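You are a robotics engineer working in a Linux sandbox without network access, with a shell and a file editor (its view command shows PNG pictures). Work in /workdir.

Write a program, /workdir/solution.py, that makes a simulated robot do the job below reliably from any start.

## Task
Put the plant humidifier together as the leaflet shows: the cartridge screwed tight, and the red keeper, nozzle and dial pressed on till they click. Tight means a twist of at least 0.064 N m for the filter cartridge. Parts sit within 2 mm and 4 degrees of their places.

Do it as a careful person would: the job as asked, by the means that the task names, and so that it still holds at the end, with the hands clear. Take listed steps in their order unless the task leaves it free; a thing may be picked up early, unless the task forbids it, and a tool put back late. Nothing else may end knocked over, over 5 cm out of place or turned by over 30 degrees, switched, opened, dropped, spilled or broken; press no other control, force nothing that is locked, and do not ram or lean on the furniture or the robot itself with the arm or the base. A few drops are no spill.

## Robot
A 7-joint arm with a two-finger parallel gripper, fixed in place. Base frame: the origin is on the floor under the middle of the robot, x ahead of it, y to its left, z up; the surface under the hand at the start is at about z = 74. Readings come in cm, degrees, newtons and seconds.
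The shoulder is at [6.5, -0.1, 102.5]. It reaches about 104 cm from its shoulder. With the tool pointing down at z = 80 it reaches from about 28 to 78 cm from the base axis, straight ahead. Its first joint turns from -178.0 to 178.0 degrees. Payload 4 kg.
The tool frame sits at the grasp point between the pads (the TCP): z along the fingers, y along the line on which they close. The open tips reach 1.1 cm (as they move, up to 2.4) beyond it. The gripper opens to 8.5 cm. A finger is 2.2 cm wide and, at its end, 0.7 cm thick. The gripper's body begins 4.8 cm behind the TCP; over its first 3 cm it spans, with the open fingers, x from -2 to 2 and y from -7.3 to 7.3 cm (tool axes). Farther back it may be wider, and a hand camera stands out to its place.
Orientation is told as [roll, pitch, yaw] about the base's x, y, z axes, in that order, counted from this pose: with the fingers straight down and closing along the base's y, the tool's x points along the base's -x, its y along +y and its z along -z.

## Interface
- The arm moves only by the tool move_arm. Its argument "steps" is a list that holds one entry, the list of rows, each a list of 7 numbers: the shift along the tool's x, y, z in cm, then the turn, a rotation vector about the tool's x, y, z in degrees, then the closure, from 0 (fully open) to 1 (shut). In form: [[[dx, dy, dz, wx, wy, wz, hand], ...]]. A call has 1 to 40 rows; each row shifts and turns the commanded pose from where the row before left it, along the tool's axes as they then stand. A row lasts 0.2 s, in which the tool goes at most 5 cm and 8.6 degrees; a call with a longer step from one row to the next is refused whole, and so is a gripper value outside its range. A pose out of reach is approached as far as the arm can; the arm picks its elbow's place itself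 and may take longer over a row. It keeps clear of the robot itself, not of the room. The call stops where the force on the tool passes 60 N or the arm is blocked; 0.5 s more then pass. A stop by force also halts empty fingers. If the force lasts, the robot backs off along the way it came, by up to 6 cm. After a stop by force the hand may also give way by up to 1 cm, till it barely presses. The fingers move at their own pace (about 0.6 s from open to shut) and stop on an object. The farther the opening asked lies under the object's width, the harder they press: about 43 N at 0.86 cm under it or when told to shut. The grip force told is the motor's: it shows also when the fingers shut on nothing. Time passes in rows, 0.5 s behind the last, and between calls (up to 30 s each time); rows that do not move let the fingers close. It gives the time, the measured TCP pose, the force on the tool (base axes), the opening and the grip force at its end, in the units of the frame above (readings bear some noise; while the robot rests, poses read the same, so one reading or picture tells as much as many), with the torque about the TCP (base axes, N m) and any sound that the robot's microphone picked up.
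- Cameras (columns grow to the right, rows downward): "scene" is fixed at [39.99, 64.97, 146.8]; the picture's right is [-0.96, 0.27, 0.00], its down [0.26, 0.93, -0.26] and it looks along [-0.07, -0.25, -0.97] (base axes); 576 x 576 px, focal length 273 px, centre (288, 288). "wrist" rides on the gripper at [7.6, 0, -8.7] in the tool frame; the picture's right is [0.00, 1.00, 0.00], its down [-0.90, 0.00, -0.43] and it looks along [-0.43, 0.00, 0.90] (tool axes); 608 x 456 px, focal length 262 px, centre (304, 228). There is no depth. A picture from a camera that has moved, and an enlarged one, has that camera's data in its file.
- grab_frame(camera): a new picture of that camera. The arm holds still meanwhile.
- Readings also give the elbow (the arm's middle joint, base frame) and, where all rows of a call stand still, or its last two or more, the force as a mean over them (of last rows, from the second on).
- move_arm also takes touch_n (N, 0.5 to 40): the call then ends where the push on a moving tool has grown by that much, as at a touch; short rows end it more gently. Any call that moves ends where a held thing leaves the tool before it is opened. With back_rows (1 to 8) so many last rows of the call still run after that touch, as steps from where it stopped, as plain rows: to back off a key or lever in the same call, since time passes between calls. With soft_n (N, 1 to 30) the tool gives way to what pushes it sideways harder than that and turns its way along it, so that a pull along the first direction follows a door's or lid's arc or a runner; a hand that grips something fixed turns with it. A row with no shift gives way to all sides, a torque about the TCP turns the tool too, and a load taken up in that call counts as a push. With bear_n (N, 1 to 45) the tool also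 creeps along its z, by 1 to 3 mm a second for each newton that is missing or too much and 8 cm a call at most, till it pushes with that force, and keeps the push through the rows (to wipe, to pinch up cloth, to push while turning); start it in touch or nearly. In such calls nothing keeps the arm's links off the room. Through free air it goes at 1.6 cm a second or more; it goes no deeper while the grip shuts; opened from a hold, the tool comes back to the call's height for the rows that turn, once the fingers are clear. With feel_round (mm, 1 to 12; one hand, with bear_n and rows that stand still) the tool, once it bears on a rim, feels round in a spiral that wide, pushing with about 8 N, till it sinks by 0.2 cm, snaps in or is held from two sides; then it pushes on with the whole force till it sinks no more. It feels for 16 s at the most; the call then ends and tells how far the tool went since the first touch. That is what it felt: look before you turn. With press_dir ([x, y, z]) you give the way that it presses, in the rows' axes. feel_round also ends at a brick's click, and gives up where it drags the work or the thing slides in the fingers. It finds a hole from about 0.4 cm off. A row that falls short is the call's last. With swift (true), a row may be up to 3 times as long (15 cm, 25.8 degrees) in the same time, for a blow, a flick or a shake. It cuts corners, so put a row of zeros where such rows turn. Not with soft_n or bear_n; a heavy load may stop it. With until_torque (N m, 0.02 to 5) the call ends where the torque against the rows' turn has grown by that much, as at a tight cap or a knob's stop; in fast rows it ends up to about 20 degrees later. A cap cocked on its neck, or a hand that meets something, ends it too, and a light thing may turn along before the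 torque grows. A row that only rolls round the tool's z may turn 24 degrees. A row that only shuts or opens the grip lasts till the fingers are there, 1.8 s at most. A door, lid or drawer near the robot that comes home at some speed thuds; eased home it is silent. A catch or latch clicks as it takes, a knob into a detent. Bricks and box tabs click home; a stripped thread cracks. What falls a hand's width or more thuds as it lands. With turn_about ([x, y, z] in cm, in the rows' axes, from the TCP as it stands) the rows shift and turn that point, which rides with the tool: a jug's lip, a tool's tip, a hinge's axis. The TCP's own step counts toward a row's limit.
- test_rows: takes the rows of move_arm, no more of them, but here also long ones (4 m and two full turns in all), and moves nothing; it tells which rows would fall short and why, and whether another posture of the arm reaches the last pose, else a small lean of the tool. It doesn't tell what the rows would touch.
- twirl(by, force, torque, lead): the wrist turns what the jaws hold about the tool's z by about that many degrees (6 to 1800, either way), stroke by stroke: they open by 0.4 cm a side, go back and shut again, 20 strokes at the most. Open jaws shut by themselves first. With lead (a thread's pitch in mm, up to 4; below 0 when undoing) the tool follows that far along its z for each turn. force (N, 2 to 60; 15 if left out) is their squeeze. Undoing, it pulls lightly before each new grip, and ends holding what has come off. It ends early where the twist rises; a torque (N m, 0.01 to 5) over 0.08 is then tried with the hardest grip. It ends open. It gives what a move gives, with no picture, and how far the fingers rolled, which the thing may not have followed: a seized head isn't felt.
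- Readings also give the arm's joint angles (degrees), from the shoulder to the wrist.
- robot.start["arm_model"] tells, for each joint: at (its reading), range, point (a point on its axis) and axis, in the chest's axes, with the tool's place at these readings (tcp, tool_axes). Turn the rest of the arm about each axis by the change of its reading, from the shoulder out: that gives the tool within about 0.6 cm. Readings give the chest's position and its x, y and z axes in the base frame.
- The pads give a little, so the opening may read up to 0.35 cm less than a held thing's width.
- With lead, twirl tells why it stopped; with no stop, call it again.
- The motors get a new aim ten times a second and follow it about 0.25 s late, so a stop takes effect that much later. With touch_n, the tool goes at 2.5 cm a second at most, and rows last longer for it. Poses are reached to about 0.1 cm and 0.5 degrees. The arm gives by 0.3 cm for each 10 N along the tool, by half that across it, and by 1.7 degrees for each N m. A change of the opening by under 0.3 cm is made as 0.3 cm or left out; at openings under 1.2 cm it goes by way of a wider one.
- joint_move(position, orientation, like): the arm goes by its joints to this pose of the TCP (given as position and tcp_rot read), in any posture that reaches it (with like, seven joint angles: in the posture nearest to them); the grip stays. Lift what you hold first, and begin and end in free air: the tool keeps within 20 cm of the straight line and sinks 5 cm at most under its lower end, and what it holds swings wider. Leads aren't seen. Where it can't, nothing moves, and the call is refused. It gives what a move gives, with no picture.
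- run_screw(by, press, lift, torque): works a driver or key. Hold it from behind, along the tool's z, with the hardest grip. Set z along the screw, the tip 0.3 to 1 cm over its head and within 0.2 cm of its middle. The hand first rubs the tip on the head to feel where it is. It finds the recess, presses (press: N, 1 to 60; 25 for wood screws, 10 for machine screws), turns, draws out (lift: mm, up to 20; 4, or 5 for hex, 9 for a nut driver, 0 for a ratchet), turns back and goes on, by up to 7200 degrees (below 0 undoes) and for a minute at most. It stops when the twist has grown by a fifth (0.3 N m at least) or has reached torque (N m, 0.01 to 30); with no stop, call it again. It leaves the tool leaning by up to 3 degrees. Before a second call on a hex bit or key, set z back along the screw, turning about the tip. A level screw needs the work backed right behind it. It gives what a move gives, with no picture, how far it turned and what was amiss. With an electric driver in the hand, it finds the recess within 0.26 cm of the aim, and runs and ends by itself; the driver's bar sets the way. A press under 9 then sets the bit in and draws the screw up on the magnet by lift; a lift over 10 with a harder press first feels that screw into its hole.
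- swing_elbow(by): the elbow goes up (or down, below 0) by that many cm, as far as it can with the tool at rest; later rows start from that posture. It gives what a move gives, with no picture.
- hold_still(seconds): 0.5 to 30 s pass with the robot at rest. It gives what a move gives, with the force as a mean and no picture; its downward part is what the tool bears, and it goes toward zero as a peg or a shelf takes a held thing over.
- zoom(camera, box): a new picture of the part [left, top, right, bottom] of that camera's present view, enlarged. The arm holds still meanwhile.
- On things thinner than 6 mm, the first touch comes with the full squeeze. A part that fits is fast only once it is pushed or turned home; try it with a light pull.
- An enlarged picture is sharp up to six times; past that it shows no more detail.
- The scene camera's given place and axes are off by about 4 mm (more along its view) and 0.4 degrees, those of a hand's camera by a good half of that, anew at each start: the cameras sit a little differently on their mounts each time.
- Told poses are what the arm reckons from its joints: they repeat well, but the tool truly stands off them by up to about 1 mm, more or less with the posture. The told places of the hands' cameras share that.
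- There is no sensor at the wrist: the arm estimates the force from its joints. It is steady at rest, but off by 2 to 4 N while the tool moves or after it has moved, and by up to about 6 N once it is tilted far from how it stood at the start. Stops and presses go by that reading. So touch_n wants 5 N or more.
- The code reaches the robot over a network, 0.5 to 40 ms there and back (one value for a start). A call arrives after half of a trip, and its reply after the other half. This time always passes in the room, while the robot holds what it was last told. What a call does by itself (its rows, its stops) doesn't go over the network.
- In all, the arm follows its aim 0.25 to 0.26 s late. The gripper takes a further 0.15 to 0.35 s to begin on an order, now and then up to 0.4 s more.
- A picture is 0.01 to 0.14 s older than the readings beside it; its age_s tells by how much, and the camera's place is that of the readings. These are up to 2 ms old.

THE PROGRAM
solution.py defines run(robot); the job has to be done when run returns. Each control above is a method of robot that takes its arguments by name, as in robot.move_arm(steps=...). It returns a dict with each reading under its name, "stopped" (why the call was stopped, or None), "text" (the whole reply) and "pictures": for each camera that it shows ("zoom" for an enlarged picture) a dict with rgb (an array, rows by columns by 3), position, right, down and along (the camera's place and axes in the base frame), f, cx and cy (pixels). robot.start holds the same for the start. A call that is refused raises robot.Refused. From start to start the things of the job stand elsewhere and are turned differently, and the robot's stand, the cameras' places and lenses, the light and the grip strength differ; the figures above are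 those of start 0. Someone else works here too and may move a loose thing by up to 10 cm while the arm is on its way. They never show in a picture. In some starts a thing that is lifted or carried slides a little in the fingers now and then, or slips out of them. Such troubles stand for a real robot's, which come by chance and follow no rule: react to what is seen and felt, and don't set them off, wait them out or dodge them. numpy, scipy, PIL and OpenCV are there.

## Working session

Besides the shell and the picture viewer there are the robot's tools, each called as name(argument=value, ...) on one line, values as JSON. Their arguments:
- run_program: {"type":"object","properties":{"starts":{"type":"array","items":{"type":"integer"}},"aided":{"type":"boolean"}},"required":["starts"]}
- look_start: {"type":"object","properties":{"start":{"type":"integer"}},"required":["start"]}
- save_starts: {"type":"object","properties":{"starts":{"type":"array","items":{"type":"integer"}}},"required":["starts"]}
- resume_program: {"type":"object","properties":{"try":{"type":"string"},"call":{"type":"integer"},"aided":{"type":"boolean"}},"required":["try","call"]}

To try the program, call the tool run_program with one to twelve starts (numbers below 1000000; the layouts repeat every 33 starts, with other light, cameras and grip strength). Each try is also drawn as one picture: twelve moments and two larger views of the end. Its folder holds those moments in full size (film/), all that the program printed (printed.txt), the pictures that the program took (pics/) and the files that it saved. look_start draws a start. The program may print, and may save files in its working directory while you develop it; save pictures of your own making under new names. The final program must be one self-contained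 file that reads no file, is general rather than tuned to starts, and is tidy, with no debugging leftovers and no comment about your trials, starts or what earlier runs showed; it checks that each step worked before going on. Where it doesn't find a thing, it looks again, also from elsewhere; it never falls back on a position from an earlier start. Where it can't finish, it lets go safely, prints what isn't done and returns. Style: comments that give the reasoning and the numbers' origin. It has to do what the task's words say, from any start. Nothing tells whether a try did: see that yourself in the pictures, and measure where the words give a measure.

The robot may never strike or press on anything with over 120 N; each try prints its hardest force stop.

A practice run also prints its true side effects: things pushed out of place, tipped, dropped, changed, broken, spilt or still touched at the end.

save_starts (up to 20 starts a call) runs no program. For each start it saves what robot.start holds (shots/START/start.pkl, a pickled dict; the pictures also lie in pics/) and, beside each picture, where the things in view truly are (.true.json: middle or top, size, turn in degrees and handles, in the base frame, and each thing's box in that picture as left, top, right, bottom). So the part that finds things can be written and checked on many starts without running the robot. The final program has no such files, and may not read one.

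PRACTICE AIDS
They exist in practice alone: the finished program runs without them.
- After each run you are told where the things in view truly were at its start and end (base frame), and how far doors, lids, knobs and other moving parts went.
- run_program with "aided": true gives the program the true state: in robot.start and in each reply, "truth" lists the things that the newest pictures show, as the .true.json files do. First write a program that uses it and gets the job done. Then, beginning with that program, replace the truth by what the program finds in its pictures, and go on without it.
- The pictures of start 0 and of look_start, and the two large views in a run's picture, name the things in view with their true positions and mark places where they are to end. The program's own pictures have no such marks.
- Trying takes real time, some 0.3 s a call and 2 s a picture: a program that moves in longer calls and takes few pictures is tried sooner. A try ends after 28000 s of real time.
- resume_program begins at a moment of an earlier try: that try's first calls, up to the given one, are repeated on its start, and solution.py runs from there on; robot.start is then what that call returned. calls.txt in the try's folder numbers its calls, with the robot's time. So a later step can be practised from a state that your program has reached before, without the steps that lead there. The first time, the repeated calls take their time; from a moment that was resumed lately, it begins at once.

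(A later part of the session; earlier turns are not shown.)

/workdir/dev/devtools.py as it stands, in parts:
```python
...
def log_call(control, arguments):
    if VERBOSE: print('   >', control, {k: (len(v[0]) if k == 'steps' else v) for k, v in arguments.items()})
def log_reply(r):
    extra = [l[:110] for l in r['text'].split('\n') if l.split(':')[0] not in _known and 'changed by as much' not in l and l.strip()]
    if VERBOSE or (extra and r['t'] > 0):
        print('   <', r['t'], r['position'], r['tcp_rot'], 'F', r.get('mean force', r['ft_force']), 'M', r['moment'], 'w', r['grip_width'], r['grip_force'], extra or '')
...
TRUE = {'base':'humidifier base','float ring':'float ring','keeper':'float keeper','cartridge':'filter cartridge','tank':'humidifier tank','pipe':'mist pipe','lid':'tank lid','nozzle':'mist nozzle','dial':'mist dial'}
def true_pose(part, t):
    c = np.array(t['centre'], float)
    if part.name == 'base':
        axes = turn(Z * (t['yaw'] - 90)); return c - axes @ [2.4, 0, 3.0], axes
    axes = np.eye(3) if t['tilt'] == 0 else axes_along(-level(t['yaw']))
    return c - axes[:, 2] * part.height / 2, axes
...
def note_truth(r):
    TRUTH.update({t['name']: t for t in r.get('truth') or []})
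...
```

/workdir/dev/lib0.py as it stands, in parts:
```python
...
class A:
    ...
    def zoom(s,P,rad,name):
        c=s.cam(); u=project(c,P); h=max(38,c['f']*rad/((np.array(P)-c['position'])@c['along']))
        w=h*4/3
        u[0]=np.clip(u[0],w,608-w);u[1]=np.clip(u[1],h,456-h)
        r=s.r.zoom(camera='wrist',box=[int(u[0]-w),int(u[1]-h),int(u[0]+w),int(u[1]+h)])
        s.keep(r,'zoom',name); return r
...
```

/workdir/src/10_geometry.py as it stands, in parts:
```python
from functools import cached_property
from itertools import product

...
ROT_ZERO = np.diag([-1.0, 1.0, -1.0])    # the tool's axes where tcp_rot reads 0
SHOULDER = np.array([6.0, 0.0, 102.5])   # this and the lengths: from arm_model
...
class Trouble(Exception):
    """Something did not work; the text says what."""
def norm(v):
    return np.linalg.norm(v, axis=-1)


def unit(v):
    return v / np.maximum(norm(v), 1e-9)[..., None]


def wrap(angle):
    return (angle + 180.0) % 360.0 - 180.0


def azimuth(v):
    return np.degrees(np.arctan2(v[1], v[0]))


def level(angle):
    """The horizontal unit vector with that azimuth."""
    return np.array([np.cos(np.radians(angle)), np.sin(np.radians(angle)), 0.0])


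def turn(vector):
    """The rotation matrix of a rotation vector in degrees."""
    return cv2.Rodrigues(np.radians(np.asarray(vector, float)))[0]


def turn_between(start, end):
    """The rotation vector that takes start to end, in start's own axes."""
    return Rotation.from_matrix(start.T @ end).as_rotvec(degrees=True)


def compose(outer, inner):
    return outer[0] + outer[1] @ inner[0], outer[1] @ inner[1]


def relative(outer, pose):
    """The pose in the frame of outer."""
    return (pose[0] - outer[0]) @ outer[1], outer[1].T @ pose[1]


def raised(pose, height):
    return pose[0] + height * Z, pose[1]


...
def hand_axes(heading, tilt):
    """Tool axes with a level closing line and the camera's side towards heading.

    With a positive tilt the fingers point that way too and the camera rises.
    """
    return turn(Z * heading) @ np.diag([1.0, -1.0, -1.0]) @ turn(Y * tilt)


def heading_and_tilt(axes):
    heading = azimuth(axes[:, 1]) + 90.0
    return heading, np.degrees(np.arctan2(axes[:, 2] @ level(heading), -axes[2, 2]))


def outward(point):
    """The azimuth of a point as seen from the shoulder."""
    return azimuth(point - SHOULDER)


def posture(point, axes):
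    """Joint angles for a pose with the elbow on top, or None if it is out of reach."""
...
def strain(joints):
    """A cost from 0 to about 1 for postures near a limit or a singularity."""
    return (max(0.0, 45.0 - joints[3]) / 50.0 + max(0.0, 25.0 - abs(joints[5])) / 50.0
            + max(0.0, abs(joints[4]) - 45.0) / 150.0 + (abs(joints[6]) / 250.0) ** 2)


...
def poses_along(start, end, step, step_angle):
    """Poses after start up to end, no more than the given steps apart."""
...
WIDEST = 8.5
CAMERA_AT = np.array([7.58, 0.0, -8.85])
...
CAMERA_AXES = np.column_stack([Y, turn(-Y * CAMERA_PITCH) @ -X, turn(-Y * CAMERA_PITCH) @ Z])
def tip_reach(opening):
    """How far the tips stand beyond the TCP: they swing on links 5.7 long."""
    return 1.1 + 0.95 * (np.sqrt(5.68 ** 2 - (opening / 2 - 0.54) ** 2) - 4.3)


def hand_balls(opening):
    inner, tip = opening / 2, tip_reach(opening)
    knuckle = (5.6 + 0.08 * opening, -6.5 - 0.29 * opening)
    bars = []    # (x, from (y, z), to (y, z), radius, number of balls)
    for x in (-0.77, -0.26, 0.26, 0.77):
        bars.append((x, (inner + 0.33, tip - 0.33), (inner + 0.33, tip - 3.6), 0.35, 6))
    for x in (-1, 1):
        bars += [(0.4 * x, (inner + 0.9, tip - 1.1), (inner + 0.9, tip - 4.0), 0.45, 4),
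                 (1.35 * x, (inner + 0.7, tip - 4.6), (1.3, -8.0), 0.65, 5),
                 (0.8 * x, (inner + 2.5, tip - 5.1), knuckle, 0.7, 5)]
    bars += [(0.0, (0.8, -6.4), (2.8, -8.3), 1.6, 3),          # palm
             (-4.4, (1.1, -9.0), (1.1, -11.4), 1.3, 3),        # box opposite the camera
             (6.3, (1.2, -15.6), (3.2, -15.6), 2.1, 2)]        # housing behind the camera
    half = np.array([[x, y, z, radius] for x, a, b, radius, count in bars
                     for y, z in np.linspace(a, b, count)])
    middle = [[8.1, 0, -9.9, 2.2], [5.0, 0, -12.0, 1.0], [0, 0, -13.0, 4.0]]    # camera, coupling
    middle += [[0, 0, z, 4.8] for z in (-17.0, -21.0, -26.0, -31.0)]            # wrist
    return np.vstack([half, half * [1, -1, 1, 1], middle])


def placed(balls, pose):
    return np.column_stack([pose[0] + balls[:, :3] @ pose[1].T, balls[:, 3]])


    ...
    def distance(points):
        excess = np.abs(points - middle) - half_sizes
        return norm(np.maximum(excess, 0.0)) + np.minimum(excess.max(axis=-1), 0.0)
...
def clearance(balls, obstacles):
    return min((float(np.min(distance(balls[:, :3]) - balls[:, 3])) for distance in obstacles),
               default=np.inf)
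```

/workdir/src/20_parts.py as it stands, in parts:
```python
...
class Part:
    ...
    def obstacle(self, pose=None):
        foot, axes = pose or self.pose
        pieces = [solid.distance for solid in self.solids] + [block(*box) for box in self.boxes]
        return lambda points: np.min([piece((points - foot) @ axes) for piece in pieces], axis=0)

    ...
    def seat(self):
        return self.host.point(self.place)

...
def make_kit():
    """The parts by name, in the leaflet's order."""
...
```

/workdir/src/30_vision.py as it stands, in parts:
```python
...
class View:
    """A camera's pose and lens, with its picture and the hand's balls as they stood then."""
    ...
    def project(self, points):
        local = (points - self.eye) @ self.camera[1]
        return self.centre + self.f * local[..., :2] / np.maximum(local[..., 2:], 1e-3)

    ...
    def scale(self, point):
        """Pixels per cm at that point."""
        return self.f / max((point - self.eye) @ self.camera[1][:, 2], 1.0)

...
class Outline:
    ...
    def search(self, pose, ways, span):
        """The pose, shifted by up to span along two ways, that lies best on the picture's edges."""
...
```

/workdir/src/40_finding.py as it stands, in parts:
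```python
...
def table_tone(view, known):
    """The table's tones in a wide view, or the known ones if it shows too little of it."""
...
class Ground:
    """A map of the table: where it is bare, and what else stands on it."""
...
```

```bash
cd /workdir && cat > src/50_arm.py <<'E'


# --------------------------------------------------------------------------
# The robot
# --------------------------------------------------------------------------

class Arm:
    """The robot's controls in terms of poses, with its latest readings."""

    def __init__(self, robot):
        self.robot = robot
        self.mount = (CAMERA_AT, CAMERA_AXES)    # the wrist camera in the tool frame
        self.lens = {k: robot.start["pictures"]["wrist"][k] for k in ("f", "cx", "cy")}
        self.clicked = False
        self.note(robot.start)
        self.asked, self.unloaded = self.width, self.force

    def note(self, reply):
        self.reply, self.width = reply, reply["grip_width"]
        self.force = np.array(reply["ft_force"])
        axes = Rotation.from_euler("xyz", reply["tcp_rot"], degrees=True).as_matrix() @ ROT_ZERO
        self.pose = np.array(reply["position"]), axes
        self.clicked |= bool(re.search(r"heard:.*(snap|click)", reply["text"]))
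        log_reply(reply)  #DEV

    def call(self, control, **arguments):
        """Run a control; gives the reason if it was stopped."""
        log_call(control, arguments)  #DEV
        try:
            self.note(getattr(self.robot, control)(**arguments))
        except self.robot.Refused as refusal:
            raise Trouble(f"{control} was refused: {refusal}") from refusal
        return self.reply["stopped"]

    def follow(self, poses, **options):
        """Move through the poses, one row each, and let the arm settle."""
        closure = float(np.clip(1.0 - self.asked / WIDEST, 0.0, 1.0))
        rows = [[*map(float, relative(a, b)[0]), *map(float, turn_between(a[1], b[1])), closure]
                for a, b in zip([self.pose, *poses], poses)]
        stopped = None
        while rows and not stopped:
            stopped, rows = self.call("move_arm", steps=[rows[:40]], **options), rows[40:]
        self.call("hold_still", seconds=0.7)    # it creeps for about half a second
        return stopped

    def shift(self, by, step=1.0, **options):
        """Move straight, by so much a row."""
        count = max(1, int(np.ceil(norm(by) / step)))
        point, axes = self.pose
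        return self.follow([(point + by * (i + 1) / count, axes) for i in range(count)], **options)

    def trim(self, goal, within, lever=np.zeros(3)):
        """Steer onto a pose close by, judged at a point of the tool; joints stick by 0.1 cm."""
        for gain in (1.0, 1.0, 0.7, 0.7, 0.5):
            point, axes = self.pose[0] + self.pose[1] @ lever, self.pose[1]
            miss, twist = goal[0] + goal[1] @ lever - point, turn_between(axes, goal[1])
            if norm(miss * [1, 1, 0.5]) < within and norm(twist * [1, 1, 0.3]) < 0.5:
                break
            axes = axes @ turn(gain * twist * (norm(twist) > 0.3))
            self.follow(poses_along(self.pose, (point + gain * miss - axes @ lever, axes), 0.8, 3.0))

    def tare(self):
        """Take the present force reading for none: it depends on the posture."""
        self.unloaded = self.force

    @property
    def load(self):
        """How hard the tool presses down."""
        return (self.force - self.unloaded)[2]

    def bear(self, load):
        """Move as far as the arm's springiness needs for it to press straight down that hard.

        The tool yields a little every way, and more about the shoulder and the elbow.
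        """
        more = self.force - self.unloaded - load * Z
        levers = self.pose[0] - SHOULDER, self.pose[0] - self.reply["elbow"]
        self.shift(0.03 * more + 1e-5 * sum(np.cross(np.cross(r, more), r) for r in levers), 0.15)

    def unwind(self):
        """Roll the last joint back from its stop, the hand being in free air."""
        roll = self.reply["joint angles"][6] - np.clip(self.reply["joint angles"][6], -90, 90)
        point, axes = self.pose
        if roll:
            self.follow([(point, axes @ turn(Z * roll * i / 10)) for i in range(1, 11)])

    def jaws(self, opening):
        opening = float(np.clip(opening, 0.0, WIDEST))
        if abs(opening - self.asked) > 0.05:
            self.asked = opening
            self.follow([self.pose])

    def raise_elbow(self):
        """The elbow wanders sideways in long moves; the plans count on its being on top."""
        if abs(self.reply["joint angles"][2]) > 35.0:
            self.call("swing_elbow", by=30.0)
            self.call("hold_still", seconds=0.7)

    def view(self, picture, pose=None):
        pose = pose or self.pose
        return View(picture, compose(pose, self.mount), placed(hand_balls(self.width), pose))

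    def snap(self):
        """The wrist camera's whole picture."""
        reply = self.robot.grab_frame(camera="wrist")
        note_truth(reply)  #DEV
        return self.view(reply["pictures"]["wrist"])

    def close_up(self, points, margin):
        """An enlarged wrist picture that shows the points with a margin in cm round them."""
        lens = self.view(self.lens)
        points = np.atleast_2d(points)[:, :3]
        pixels, size = lens.project(points), 2 * lens.centre
        need = np.ptp(pixels, axis=0) / 2 + margin * lens.scale(points.mean(axis=0))
        # Sharp up to six times; over 55 pixels a cm would show only the parts' flutes.
        least = max(1 / 6, lens.scale(points.mean(axis=0)) / 55.0)
        half = size / 2 * min(1.0, max((2 * need / size).max(), least))
        middle = np.clip((pixels.min(axis=0) + pixels.max(axis=0)) / 2, half, size - half)
        box = [int(round(v)) for v in (*(middle - half), *(middle + half))]
        reply = self.robot.zoom(camera="wrist", box=box)
        note_truth(reply)  #DEV
        return self.view(reply["pictures"]["zoom"])
E
cat > src/60_bench.py <<'E'


# --------------------------------------------------------------------------
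# Grips. A grip is the part's pose in the tool frame. The pads always close across
# the part's axis, so the hand may turn freely about it between taking and placing.
# --------------------------------------------------------------------------

PAD = 1.1       # half a pad's width
ROOM = 0.8      # between each pad and a part, as the hand comes down over it
HOVER = 4.0     # from so far above, the hand comes straight down
HEADINGS = np.arange(-150.0, 151.0, 15.0)    # counted from outward
TILTS = np.arange(-65.0, 66.0, 5.0)

# A way to set a part down: where, the hand's heading, and the part's quarter turns from upright.
Berth = namedtuple("Berth", "spot heading quarters")


def standing_grip(part, tilt):
    """The grip on an upright part; a tilted pad takes it near its lower corner."""
    axes = hand_axes(0.0, tilt)
    edge = np.array([-0.65 * np.clip(tilt / 25.0, -1, 1), 0.0, tip_reach(part.waist)])
    height = part.tips_at + (PAD - abs(edge[0])) * abs(np.sin(np.radians(tilt)))
    return relative((height * Z - axes @ edge, axes), (np.zeros(3), np.eye(3)))


def lying_grasp(part, pose, side, tilt):
    """The hand's pose at a lying part, with the camera at its top (side 1) or foot (-1)."""
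    foot, axis = pose[0], pose[1][:, 2]
    axes = hand_axes(azimuth(side * axis), tilt)
    # The pads' lower corner goes 0.3 over the surface. For standing the part up, it goes
    # so far from the foot that the other corner will be clear of the table.
    reach = 0.35 + 2 * PAD * np.cos(np.radians(tilt)) if side * tilt < -20 else 0.0
    reach = np.clip(reach, 0.5 * part.height, 0.7 * part.height)
    corner = foot + reach * axis - (part.radius - 0.3) * Z
    edge = [-PAD * np.clip(tilt / 25.0, -1, 1), 0.0, tip_reach(part.waist)]
    return corner - axes @ edge, axes


def upright_tilt(grip):
    """The hand's tilt at which the part in it is upright."""
    return np.degrees(np.arctan2(grip[1][0, 2], -grip[1][2, 2]))


def holding(grip, foot, heading):
    """The hand's pose that has the held part upright, with its foot at a place."""
    axes = hand_axes(heading, upright_tilt(grip))
    return foot - axes @ grip[0], axes


def berthed(part, grip, berth):
    """The hand's pose at a berth, and how far the part has to drop for the pads to stay clear."""
    axes = hand_axes(berth.heading, upright_tilt(grip) + 90.0 * berth.quarters)
    middle = berth.spot + Z * (part.radius if berth.quarters % 2 else part.height / 2)
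    point = middle - axes @ (grip[0] + grip[1][:, 2] * part.height / 2)
    lowest = point[2] + axes[2, 2] * tip_reach(part.waist) - PAD * abs(axes[2, 0])
    drop = max(0.0, berth.spot[2] + 0.2 - lowest)
    return (point + drop * Z, axes), drop


def cheapest(options):
    """The first-ranked of (cost, ...) options, or None if none has a finite cost."""
    return min((o for o in options if np.isfinite(o[0])), key=lambda o: o[0], default=None)


def within_reach(pose):
    """The pose, drawn towards the shoulder as far as the arm needs; None if that fails."""
    inward = -level(outward(pose[0]))
    for pull in np.arange(0.0, 30.0, 0.5):
        if posture(pose[0] + pull * inward, pose[1]) is not None:
            return pose[0] + pull * inward, pose[1]
    return None


# --------------------------------------------------------------------------
# What stands on the bench, and plans for the hand among it
# --------------------------------------------------------------------------

class Bench:
    def __init__(self):
        self.top = 74.0    # the task's figure; measured later with the camera's mount
        self.kit = make_kit()
        self.base = self.kit["base"]
        self.ground = None

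    def table(self, points):
        return points[..., 2] - self.top

    def parts(self, *skipped):
        """The parts whose places are known, as obstacles."""
        return [p.obstacle() for p in self.kit.values() if p.pose is not None and p not in skipped]

    def things(self, *skipped):
        return self.parts(*skipped) + ([self.ground.distance] if self.ground else [])

    def place(self, part, pose):
        """Note a part's pose; what is seated on it goes along."""
        part.pose = pose
        for other in self.kit.values():
            if other.host is part and other.seated:
                self.place(other, (other.seat, np.eye(3)))

    @contextmanager
    def supposing(self):
        """Changes to the parts' poses within this are taken back."""
        poses = {part: part.pose for part in self.kit.values()}
        try:
            yield
        finally:
            for part, pose in poses.items():
                part.pose = pose

    def rate(self, pose, opening, rise=HOVER, own=None):
        """The cost of bringing the hand straight down to a pose; infinite if it cannot be done."""
        postures = [posture(*raised(pose, height)) for height in (-0.5, rise)]
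        if any(joints is None for joints in postures):
            return np.inf
        balls = hand_balls(opening)
        swept = np.vstack([placed(balls, raised(pose, h)) for h in np.linspace(0, rise, 4)])
        if clearance(swept, [self.table] + ([own.obstacle()] if own else [])) < 0.1:
            return np.inf
        if own:    # the camera has to see the part that is to be taken, too
            eye = pose[0] + pose[1] @ CAMERA_AT + rise * Z
            sight = np.linspace([*eye, 0.0], [*(pose[0] + pose[1][:, 2]), 1.0], 16)[:-3]
            swept = np.vstack([swept, sight])
        room = clearance(swept, self.things(own))
        return np.inf if room < 0.25 else max(map(strain, postures)) + 0.6 * np.exp(-room / 0.8)

    def grasps(self, part):
        """For each tilt that can take the part: the cost and the hand's pose."""
        bottom = part.middle - Z * part.height / 2
        if part.lying:
            groups = [[lying_grasp(part, part.pose, side, t)] for side in (1, -1) for t in TILTS]
        elif part is self.base:    # by its boss, closing between the post and the stud
            groups = [[holding(standing_grip(part, t), bottom, azimuth(side * part.pose[1][:, 1]))]
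                      for side in (1, -1) for t in (0.0, 10.0, 20.0)]
        else:
            groups = [[holding(standing_grip(part, t), bottom, outward(bottom) + h) for h in HEADINGS]
                      for t in TILTS[np.abs(TILTS) <= 50]]
        best = (cheapest((self.rate(pose, part.waist + 2 * ROOM, own=part), pose) for pose in group)
                for group in groups)
        return [(cost + abs(heading_and_tilt(pose[1])[1]) / 100, pose)
                for cost, pose in filter(None, best)]

    def seating(self, part, grip):
        """The cost and the hand's heading for bringing a part in that grip to its seat."""
        if part.fastening == "screwed" and abs(upright_tilt(grip)) > 2.5:
            return np.inf, None    # it has to be turned about the tool's own axis
        foot, rise = part.seat + part.drop * Z, max(HOVER, part.depth + 1.5)
        return cheapest((self.rate(holding(grip, foot, heading), part.waist + ROOM, rise), heading)
                        for heading in outward(foot) + HEADINGS) or (np.inf, None)

    def room_at(self, points, part):
        """How far the table is free round the points, the part itself aside."""
        gaps = [distance(points + height * Z) for distance in self.parts(part) for height in (1, 4)]
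        return np.min([self.ground.room(points), *gaps], axis=0)

    def table_points(self, step):
        """Points on the table at the distances where the hand can both point down and tilt."""
        away = outward(self.base.pose[0])
        return np.array([SHOULDER * [1, 1, 0] + radius * level(away + angle) + self.top * Z
                         for radius in np.arange(42.0, 63.0, step)
                         for angle in np.arange(-45.0, 46.0, step)])

    def spots(self, part, lying):
        """Up to three free places to set a part down, roomy and near ones first."""
        points = self.table_points(1.5)
        room = self.room_at(points, part) - (max(part.radius, part.height / 2) if lying
                                             else part.radius)
        merit = np.minimum(room, 6.0) - 0.05 * norm(points - part.middle)
        spots = []
        for i in np.argsort(-merit):
            if len(spots) < 3 and room[i] > 1.5 and all(norm(points[i] - s) > 7 for s in spots):
                spots.append(points[i])
        return spots

    def standing_up(self, part, pose):
        """The cost of taking a part that lay so with a tilt that lets it be stood up."""
        with self.supposing():
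            part.pose = pose
            return min(self.rate(lying_grasp(part, pose, side, -side * tilt), part.waist + 2 * ROOM,
                                 own=part) for side in (1, -1) for tilt in (45.0, 55.0, 65.0))

    def berths(self, part, grasps, lying):
        """The cheapest grasp and berth that leave a part upright, or lying, in a handy place."""
        options, spots, start = [], self.spots(part, lying), part.pose
        with self.supposing():
            part.pose = None
            for spot in spots:
                later = {}
                for (cost, hand), quarters, heading in product(grasps, (1, -1) if lying else (0,),
                                                               HEADINGS):
                    grip, berth = relative(hand, start), Berth(spot, outward(spot) + heading, quarters)
                    pose, drop = berthed(part, grip, berth)
                    if drop > 0.7 or abs(wrap(upright_tilt(grip) + 90 * quarters)) > TILTS[-1] + 1:
                        continue
                    cost += drop + self.rate(pose, part.waist + ROOM)
                    if lying and np.isfinite(cost):
                        if (heading, quarters) not in later:
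                            later[heading, quarters] = self.standing_up(part, compose(pose, grip))
                        cost += later[heading, quarters]
                    options.append((cost, hand, berth))
                if cheapest(options) and cheapest(options)[0] < 1.5:
                    break
        return cheapest(options)

    def next_move(self, part):
        """The grasp for a part's next move and the berth for it, None meaning its seat.

        A part that cannot go straight to its seat is first stood up in a handy place,
        and one that cannot be stood up from where it is, is first laid down there.
        """
        grasps, start = self.grasps(part), part.pose
        with self.supposing():
            part.pose = None
            plan = cheapest((cost + self.seating(part, relative(hand, start))[0], hand, None)
                            for cost, hand in grasps if start[1][2, 2] > 0.9)
        plan = plan or self.berths(part, grasps, False) or self.berths(part, grasps, True)
        return plan and plan[1:]

    def base_cost(self, pose):
        """How hard the two most awkward steps would be with the base there."""
        cartridge, dial = self.kit["cartridge"], self.kit["dial"]
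        cost = 0.0
        with self.supposing():
            self.place(self.base, pose)
            if not cartridge.done:    # screwing swings the hand all round
                grip = standing_grip(cartridge, 0.0)
                swept = np.vstack([placed(hand_balls(cartridge.waist + ROOM),
                                          holding(grip, cartridge.seat, h)) for h in range(0, 360, 20)])
                cost += self.seating(cartridge, grip)[0]
                cost += np.inf if clearance(swept, self.things(self.base)) < 0.2 else 0.0
            for part in list(self.kit.values())[1:]:    # the dial goes on beside the whole stack
                part.pose = None if part is dial else (part.seat, np.eye(3))
            return cost + min(self.seating(dial, standing_grip(dial, tilt))[0] + abs(tilt) / 100
                              for tilt in (0.0, 10.0, 20.0, 30.0, 40.0))

    def base_move(self):
        """The grasp and berth that would make the base easier to work on, or None."""
        base, start = self.base, self.base.pose
        now = self.base_cost(start)
        if now < 1.3:
            return None
        points = self.table_points(1.5)
        points = points[self.room_at(points, base) > base.radius + 1.0]
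        options = []
        for point, off in product(points, np.arange(-90.0, 91.0, 15.0)):
            # Best is the control box towards the robot, well within reach, and little carrying.
            pose = point, turn(Z * (outward(point) + 180.0 + off))
            far = max(0.0, norm((point - SHOULDER)[:2]) - 55.0)
            options.append((abs(off) / 90 + far / 8 + norm(point - start[0]) / 12, pose))
        grasps, tried = self.grasps(base), 0
        for _, pose in sorted(options, key=lambda option: option[0]):
            lowest = placed(base.balls, pose)[base.balls[:, 2] < 1.0, :3] * [1, 1, 0] + self.top * Z
            if tried > 25 or self.room_at(lowest, base).min() < 1.5:
                continue
            tried += 1
            plans = []
            with self.supposing():
                base.pose = None
                for cost, hand in grasps:
                    end = compose(pose, relative(start, hand))
                    plans.append((cost + self.rate(end, base.waist + ROOM), hand,
                                  Berth(pose[0], heading_and_tilt(end[1])[0], 0)))
            if cheapest(plans) and self.base_cost(pose) < min(now - 0.3, 2.0):
                return cheapest(plans)[1:]
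        return None

    def route(self, start, goal, balls, step, margin=1.5):
        """Poses from start to goal: up, across and down, as low as keeps the margin."""
        obstacles = [self.table, *self.things()]

        def room(poses):
            return clearance(np.vstack([placed(balls, pose) for pose in poses]), obstacles)

        # Close to its ends a way cannot be freer than they are.
        ends = [min(margin, room([pose])) - 0.15 for pose in (start, goal)]
        hop = norm((goal[0] - start[0])[:2]) < 1.0 and norm(turn_between(start[1], goal[1])) < 10
        needs = [ends[0], min(ends) if hop else margin - 0.15, ends[1]]
        lowest = max(start[0][2], goal[0][2])
        for height in np.arange(lowest, max(lowest + 1.0, self.top + 44.0), 1.5):
            tops = [within_reach((p[0] * [1, 1, 0] + height * Z, p[1])) for p in (start, goal)]
            if None in tops:
                continue
            corners, way = [start, *tops, goal], []
            for a, b, need in zip(corners, corners[1:], needs):
                leg = [within_reach(pose) for pose in poses_along(a, b, 1.0, 4.0)]
                if None in leg or room(leg) < need:
                    break
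                leg = [within_reach(pose) or pose for pose in poses_along(a, b, step, 7.0)]
                way += [*leg, b]    # the arm lags, and would cut the corner without a pause
            else:
                return way[:-1]
        raise Trouble("no free way for the hand")

    def viewpoint(self, target, distance, side=Z, slant=0.0, facing=0.0):
        """A free pose whose camera faces the target, from above or slanted from a side."""
        options = []
        for farther, heading, tilt in product((0, 4, 8), HEADINGS, np.arange(-10.0, 46.0, 5.0)):
            eye = target + (distance + farther) * turn(np.cross(Z, side) * slant) @ Z
            axes = hand_axes(outward(target) + heading, tilt)
            pose = eye - axes @ CAMERA_AT, axes
            # Where the target would show: the fingers fill the picture's lower part.
            seen = unit((target - eye) @ axes @ CAMERA_AXES)
            joints = posture(*pose) if seen[2] > 0.82 and seen[1] < 0.2 else None
            if joints is not None:
                options.append((strain(joints) + 3 * (1 - seen[2]) + abs(heading - facing) / 200
                                + farther / 8, pose))
        obstacles = [self.table, *self.things()]
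        for _, pose in sorted(options, key=lambda option: option[0]):
            if clearance(placed(hand_balls(WIDEST), pose), obstacles) > 2.0:
                return pose
        return None
E
python3 - <<'E'
p='/workdir/src/10_geometry.py'; s=open(p).read()
s=s.replace("from functools import cached_property\n","import re\nfrom collections import namedtuple\nfrom contextlib import contextmanager\nfrom functools import cached_property, lru_cache\n")
s=s.replace("def hand_balls(opening):","@lru_cache(maxsize=None)\ndef hand_balls(opening):")
open(p,'w').write(s)
E
cat > dev/t_plan.py <<'E'
exec(open('/workdir/dev/off.py').read())
import json
def truth_of(s):
    T={}
    for f in glob.glob(f'/workdir/shots/{s}/**/*.true.json',recursive=True):
        d=json.load(open(f)); d=d if isinstance(d,list) else d.get('things',d)
        for t in d: T[t['name']]=t
    return T
def bench_of(s):
    d=f'runs/014_start{s}'; b=Bench(); T=pickle.load(open(d+'/truth.pkl','rb'))
    for n,p in b.kit.items(): p.pose=true_pose(p,T[TRUE[n]])
    views=[]; tone=None
    for i in (2,1,3):
        v=load(sorted(glob.glob(d+'/k*survey.pkl'))[i]); tone=table_tone(v,tone); views.append((v,tone))
    b.ground=Ground(views,b.kit.values(),74); return b
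def carry(b,p,hand,berth):
    grip=relative(hand,p.pose); b.place(p,compose(raised(*[berthed(p,grip,berth)[0],-berthed(p,grip,berth)[1]]),grip))
if __name__=='__main__':
  for s in map(int,sys.argv[1:]):
    b=bench_of(s); base=b.base; t0=time.time()
    st=lambda: f'r={norm((base.pose[0]-SHOULDER)[:2]):.0f} box={wrap(azimuth(base.pose[1][:,0])-outward(base.pose[0])):.0f} c={b.base_cost(base.pose):.2f}'
    out=[f'{s:2d} '+st()]
    m=b.base_move()
    if m: p0=base.pose[0]; carry(b,base,*m); out.append('-> '+st()+' by %.0f'%norm(p0-base.pose[0]))
    for n,p in list(b.kit.items())[1:]:
        o=n[:4]
        for i in range(4):
            m=b.next_move(p)
            if not m: o+=' NONE'; break
            o+=' %.0f'%heading_and_tilt(m[0][1])[1]
            if m[1] is None: break
            o+='q%d'%m[1].quarters; carry(b,p,*m)
        out.append(o); p.pose=(p.seat,np.eye(3)); p.seated=p.done=True
    print(' | '.join(out),'%.0fs'%(time.time()-t0),flush=True)
E
python3 dev/t_plan.py 1 2 5 6 & python3 dev/t_plan.py 7 8 9 11; wait
```

```text
 7 r=57 box=178 c=0.95 | floa 0 | keep 5 | cart 5q1 40q0 0 | tank 0 | pipe 15 | lid 0 | nozz 25 | dial 40 7s
 1 r=59 box=6 c=inf | -> r=56 box=180 c=1.09 by 4 | floa 5 | keep 5 | cart -5q-1 -25q0 0 | tank 0 | pipe 25 | lid 0 | nozz 0 | dial -15 9s
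 8 r=62 box=-149 c=0.80 | floa 0 | keep 0 | cart -25q0 0 | tank 10 | pipe 10 | lid 0 | nozz 0 | dial -20 7s
 2 r=65 box=172 c=0.85 | floa 0 | keep 0 | cart NONE | tank 10 | pipe 10 | lid 5 | nozz 5 | dial -20 7s
 9 r=57 box=2 c=inf | -> r=56 box=-180 c=1.09 by 1 | floa 0 | keep 0 | cart -25q0 0 | tank 5 | pipe 20 | lid 0 | nozz 0 | dial -15 9s
 5 r=64 box=-169 c=0.84 | floa 0 | keep 0 | cart -25q0 0 | tank 5 | pipe 20 | lid 0 | nozz 5 | dial 15 9s
 6 r=61 box=-176 c=0.94 | floa 0 | keep 0 | cart 50q0 0 | tank 0 | pipe 10 | lid 0 | nozz 0 | dial -20 7s
11 r=70 box=-168 c=inf | -> r=58 box=-180 c=0.95 by 14 | floa 0 | keep 0 | cart -15q1 40q0 0 | tank 0 | pipe 15 | lid 0 | nozz 20 | dial 35 9s
```

```bash
cd /workdir && cat > dev/t_s.py <<'E'
exec(open('/workdir/dev/off.py').read())
from t_plan import *
b=bench_of(2); p=b.kit['cartridge']
print(relative(b.base.pose,(p.middle,p.pose[1])))
for side in (1,-1):
  for t in (-40,-20,0,20,40):
    pose=lying_grasp(p,p.pose,side,t)
    print(side,t,posture(*pose) is not None,[{n:round(clearance(placed(hand_balls(p.waist+2*r),pose),[q.obstacle()]),2) for n,q in b.kit.items() if n in('base','float ring','cartridge')} for r in (.8,.4)], b.rate(pose,p.waist+1.6,own=p))
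E
python3 dev/t_s.py
```

```text
(array([14.35, -1.34,  1.3 ]), array([[ 0.  , -1.  , -0.07],
       [ 0.  ,  0.07, -1.  ],
       [ 1.  ,  0.  ,  0.  ]]))
1 -40 True [{'base': 0.02, 'float ring': 6.31, 'cartridge': 0.79}, {'base': 0.42, 'float ring': 6.11, 'cartridge': 0.39}] inf
1 -20 True [{'base': 0.09, 'float ring': 5.54, 'cartridge': 0.79}, {'base': 0.49, 'float ring': 5.38, 'cartridge': 0.39}] inf
1 0 True [{'base': 0.08, 'float ring': 6.12, 'cartridge': 0.79}, {'base': 0.48, 'float ring': 6.0, 'cartridge': 0.39}] inf
1 20 True [{'base': 0.05, 'float ring': 5.69, 'cartridge': 0.79}, {'base': 0.45, 'float ring': 5.53, 'cartridge': 0.39}] inf
1 40 True [{'base': 0.08, 'float ring': 4.2, 'cartridge': 0.79}, {'base': 0.48, 'float ring': 4.08, 'cartridge': 0.39}] inf
-1 -40 True [{'base': 0.08, 'float ring': 3.47, 'cartridge': 0.79}, {'base': 0.48, 'float ring': 3.47, 'cartridge': 0.39}] inf
-1 -20 True [{'base': 0.05, 'float ring': 5.69, 'cartridge': 0.79}, {'base': 0.45, 'float ring': 5.53, 'cartridge': 0.39}] inf
-1 0 True [{'base': 0.08, 'float ring': 6.12, 'cartridge': 0.79}, {'base': 0.48, 'float ring': 6.0, 'cartridge': 0.39}] inf
-1 20 True [{'base': 0.09, 'float ring': 5.54, 'cartridge': 0.79}, {'base': 0.49, 'float ring': 5.38, 'cartridge': 0.39}] inf
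-1 40 True [{'base': 0.02, 'float ring': 6.31, 'cartridge': 0.79}, {'base': 0.42, 'float ring': 6.11, 'cartridge': 0.39}] inf
```

```bash
cd /workdir && python3 - <<'E'
p='/workdir/src/60_bench.py'; s=open(p).read()
s=s.replace('''ROOM = 0.8      # between each pad and a part, as the hand comes down over it
''','''ROOM = 0.7      # how far the jaws open beyond a part to let it go
''')
s=s.replace('''# A way to set a part down''','''# A way to take a part: its cost, the hand's pose, and the opening on the way down.
Grasp = namedtuple("Grasp", "cost hand opening")
# A way to set a part down''')
s=s.replace('''        """For each tilt that can take the part: the cost and the hand's pose."""''','''        """The best grasp at each tilt, with 0.8 between pad and part, or 0.4 where it is tight."""''')
s=s.replace('''        best = (cheapest((self.rate(pose, part.waist + 2 * ROOM, own=part), pose) for pose in group)
                for group in groups)
        return [(cost + abs(heading_and_tilt(pose[1])[1]) / 100, pose)
                for cost, pose in filter(None, best)]
''','''
        def best(group, opening, penalty):
            penalty += abs(heading_and_tilt(group[0][1])[1]) / 100
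            return cheapest(Grasp(penalty + self.rate(hand, opening, own=part), hand, opening)
                            for hand in group)

        return list(filter(None, (best(group, part.waist + 1.6, 0.0)
                                  or best(group, part.waist + 0.8, 0.4) for group in groups)))
''')
s=s.replace('''            return min(self.rate(lying_grasp(part, pose, side, -side * tilt), part.waist + 2 * ROOM,
                                 own=part) for side in (1, -1) for tilt in (45.0, 55.0, 65.0))''','''            return min(self.rate(lying_grasp(part, pose, side, -side * tilt), part.waist + 1.6,
                                 own=part) for side in (1, -1) for tilt in (45.0, 55.0, 65.0))''')
a=s.index('    def berths'); b=s.index('    def base_cost')
s=s[:a]+'''    def berthing(self, part, grasps, lying):
        """The cheapest move that leaves a part upright, or lying, in a handy place."""
        options, spots, start = [], self.spots(part, lying), part.pose
        with self.supposing():
            part.pose = None
            for spot in spots:
                later = {}
                for grasp, quarters, heading in product(grasps, (1, -1) if lying else (0,), HEADINGS):
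                    grip = relative(grasp.hand, start)
                    berth = Berth(spot, outward(spot) + heading, quarters)
                    pose, drop = berthed(part, grip, berth)
                    if drop > 0.7 or abs(wrap(upright_tilt(grip) + 90 * quarters)) > TILTS[-1] + 1:
                        continue
                    cost = grasp.cost + drop + self.rate(pose, part.waist + ROOM)
                    if lying and np.isfinite(cost):
                        if (heading, quarters) not in later:
                            later[heading, quarters] = self.standing_up(part, compose(pose, grip))
                        cost += later[heading, quarters]
                    options.append(Move(cost, part, grasp, berth))
                if any(move.cost < 1.5 for move in options):
                    break
        return cheapest(options)

    def next_move(self, part):
        """The next move that brings a part nearer to its seat.

        A part that cannot go straight there is first stood up in a handy place, and one
        that cannot be stood up from where it is, is first laid down there. If it is
        hemmed in, a neighbour has to make room.
        """
        grasps, start = self.grasps(part), part.pose
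        with self.supposing():
            part.pose = None
            move = cheapest(Move(g.cost + self.seating(part, relative(g.hand, start))[0], part, g, None)
                            for g in grasps if start[1][2, 2] > 0.9)
        move = move or self.berthing(part, grasps, False) or self.berthing(part, grasps, True)
        loose = [p for p in self.kit.values() if p is not part and p.pose is not None and not p.seated]
        for other in sorted(loose, key=lambda p: p.obstacle()(part.middle))[:2]:
            if other is self.base:
                move = move or self.base_move(np.inf)
            else:
                move = move or self.berthing(other, self.grasps(other), other.lying)
        if not move:
            raise Trouble(f"the hand cannot get at the {part.name}")
        return move

'''+s[b:]
s=s.replace('''Berth = namedtuple("Berth", "spot heading quarters")
''','''Berth = namedtuple("Berth", "spot heading quarters")
# A part's way from a grasp to a berth, or to its seat if there is no berth.
Move = namedtuple("Move", "cost part grasp berth")
''')
a=s.index('    def base_move'); b=s.index('    def route')
s=s[:a]+'''    def base_move(self, bearable):
        """A move that makes the base easier to work on, if it costs more than is bearable."""
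        base, start = self.base, self.base.pose
        if self.base_cost(start) < bearable or not self.kit["tank"].pose or self.kit["tank"].seated:
            return None
        points = self.table_points(1.5)
        options = []
        for point, off in product(points[self.room_at(points, base) > base.radius + 1.5],
                                  np.arange(-90.0, 91.0, 15.0)):
            pose = point, turn(Z * (outward(point) + 180.0 + off))
            underside = placed(base.balls[base.balls[:, 2] < 1.0], pose)[:, :3] - 0.5 * Z
            gap = self.room_at(underside, base).min() - 0.5
            # Best is well within reach, with the control box half towards the robot, room
            # for a finger all round, and little carrying.
            far = max(0.0, norm((point - SHOULDER)[:2]) - 55.0)
            if gap > 1.0:
                options.append((far / 8 + abs(abs(off) - 45) / 120 + max(0.0, 4.0 - gap) / 2
                                + norm(point - start[0]) / 15, pose))
        grasps = self.grasps(base)
        for _, pose in sorted(options, key=lambda option: option[0])[:30]:
            with self.supposing():
                base.pose = None
                ends = [compose(pose, relative(start, grasp.hand)) for grasp in grasps]
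                move = cheapest(Move(grasp.cost + self.rate(end, base.waist + ROOM), base, grasp,
                                     Berth(pose[0], heading_and_tilt(end[1])[0], 0))
                                for grasp, end in zip(grasps, ends))
            if move and self.base_cost(pose) < min(self.base_cost(start) + 0.2, 2.0):
                return move
        return None

'''+s[b:]
s=s.replace("move = move or self.base_move(np.inf)","move = move or self.base_move(0.0)")
s=s.replace('''        if self.base_cost(start) < bearable or not self.kit["tank"].pose or self.kit["tank"].seated:
            return None
''','''        now = self.base_cost(start)
        if now < bearable or self.kit["tank"].seated:    # the tank covers the boss
            return None
''').replace("min(self.base_cost(start) + 0.2, 2.0)","min(now + 0.2, 2.0)")
open(p,'w').write(s)
p='/workdir/dev/t_plan.py'; s=open(p).read()
s=s.replace("b.base_move()","b.base_move(1.3)").replace("carry(b,base,*m)","carry(b,base,m.grasp.hand,m.berth)").replace("heading_and_tilt(m[0][1])[1]","heading_and_tilt(m.grasp.hand[1])[1]+('' if m.part is p else m.part.name)").replace("m[1] is None","m.berth is None").replace("m[1].quarters; carry(b,p,*m)","m.berth.quarters; carry(b,m.part,m.grasp.hand,m.berth)").replace("o+=' %.0f'%heading_and_tilt(m.grasp.hand[1])[1]+","o+=' %.0f'%heading_and_tilt(m.grasp.hand[1])[1]+")
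open(p,'w').write(s)
E
python3 dev/t_plan.py 1 2 & python3 dev/t_plan.py 9 11; wait
```

```text
 9 r=57 box=2 c=inf | -> r=54 box=135 c=0.83 by 3 | floa 0 | keep 0 | cart -25q0 0 | tank 5 | pipe 20 | lid 0 | nozz 0 | dial -20 9s
 1 r=59 box=6 c=inf | -> r=57 box=150 c=0.82 by 3 | floa 5 | keep 5 | cart -5q-1 -25q0 0 | tank 0 | pipe 25 | lid 0 | nozz -10 | dial -20 11s
11 r=70 box=-168 c=inf | -> r=54 box=135 c=0.83 by 21 | floa 0 | keep 0 | cart -25q0 0 | tank 0 | pipe 15 | lid 0 | nozz 20 | dial -20 8s
 2 r=65 box=172 c=0.85 | floa 0 | keep 0 | cart -25q0 0 | tank 10 | pipe 10 | lid 5 | nozz 5 | dial -20 7s
```

```bash
cd /workdir && ls src dev && wc -l src/*.py dev/*.py
```

```text
dev:
build.sh
cal0.pkl
devtools.py
dims.pkl
e1.py
e2.py
e3.py
e4.py
e5.py
e6.py
e7.py
e8.py
geo.py
lib0.py
m1.py
m2.py
m3.py
m4.py
m5.py
m6.py
m7.py
m8.py
mont.py
off.py
show.py
src_v1
t_col.py
t_det.py
t_dims.py
t_fit.py
t_fit2.py
t_ik.py
t_mount.py
t_plan.py
t_s.py

src:
10_geometry.py
20_parts.py
30_vision.py
40_finding.py
50_arm.py
60_bench.py
   210 src/10_geometry.py
   192 src/20_parts.py
   192 src/30_vision.py
   162 src/40_finding.py
   122 src/50_arm.py
   329 src/60_bench.py
    29 dev/devtools.py
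    17 dev/e1.py
    27 dev/e2.py
    20 dev/e3.py
    30 dev/e4.py
   240 dev/e5.py
    11 dev/e6.py
    16 dev/e7.py
     9 dev/e8.py
    58 dev/geo.py
    47 dev/lib0.py
    36 dev/m1.py
    13 dev/m2.py
    17 dev/m3.py
    20 dev/m4.py
    19 dev/m5.py
    17 dev/m6.py
    13 dev/m7.py
    30 dev/m8.py
    11 dev/mont.py
    16 dev/off.py
     8 dev/show.py
    32 dev/t_col.py
    22 dev/t_det.py
    21 dev/t_dims.py
    13 dev/t_fit.py
    18 dev/t_fit2.py
    24 dev/t_ik.py
    10 dev/t_mount.py
    34 dev/t_plan.py
     8 dev/t_s.py
  2093 total
```

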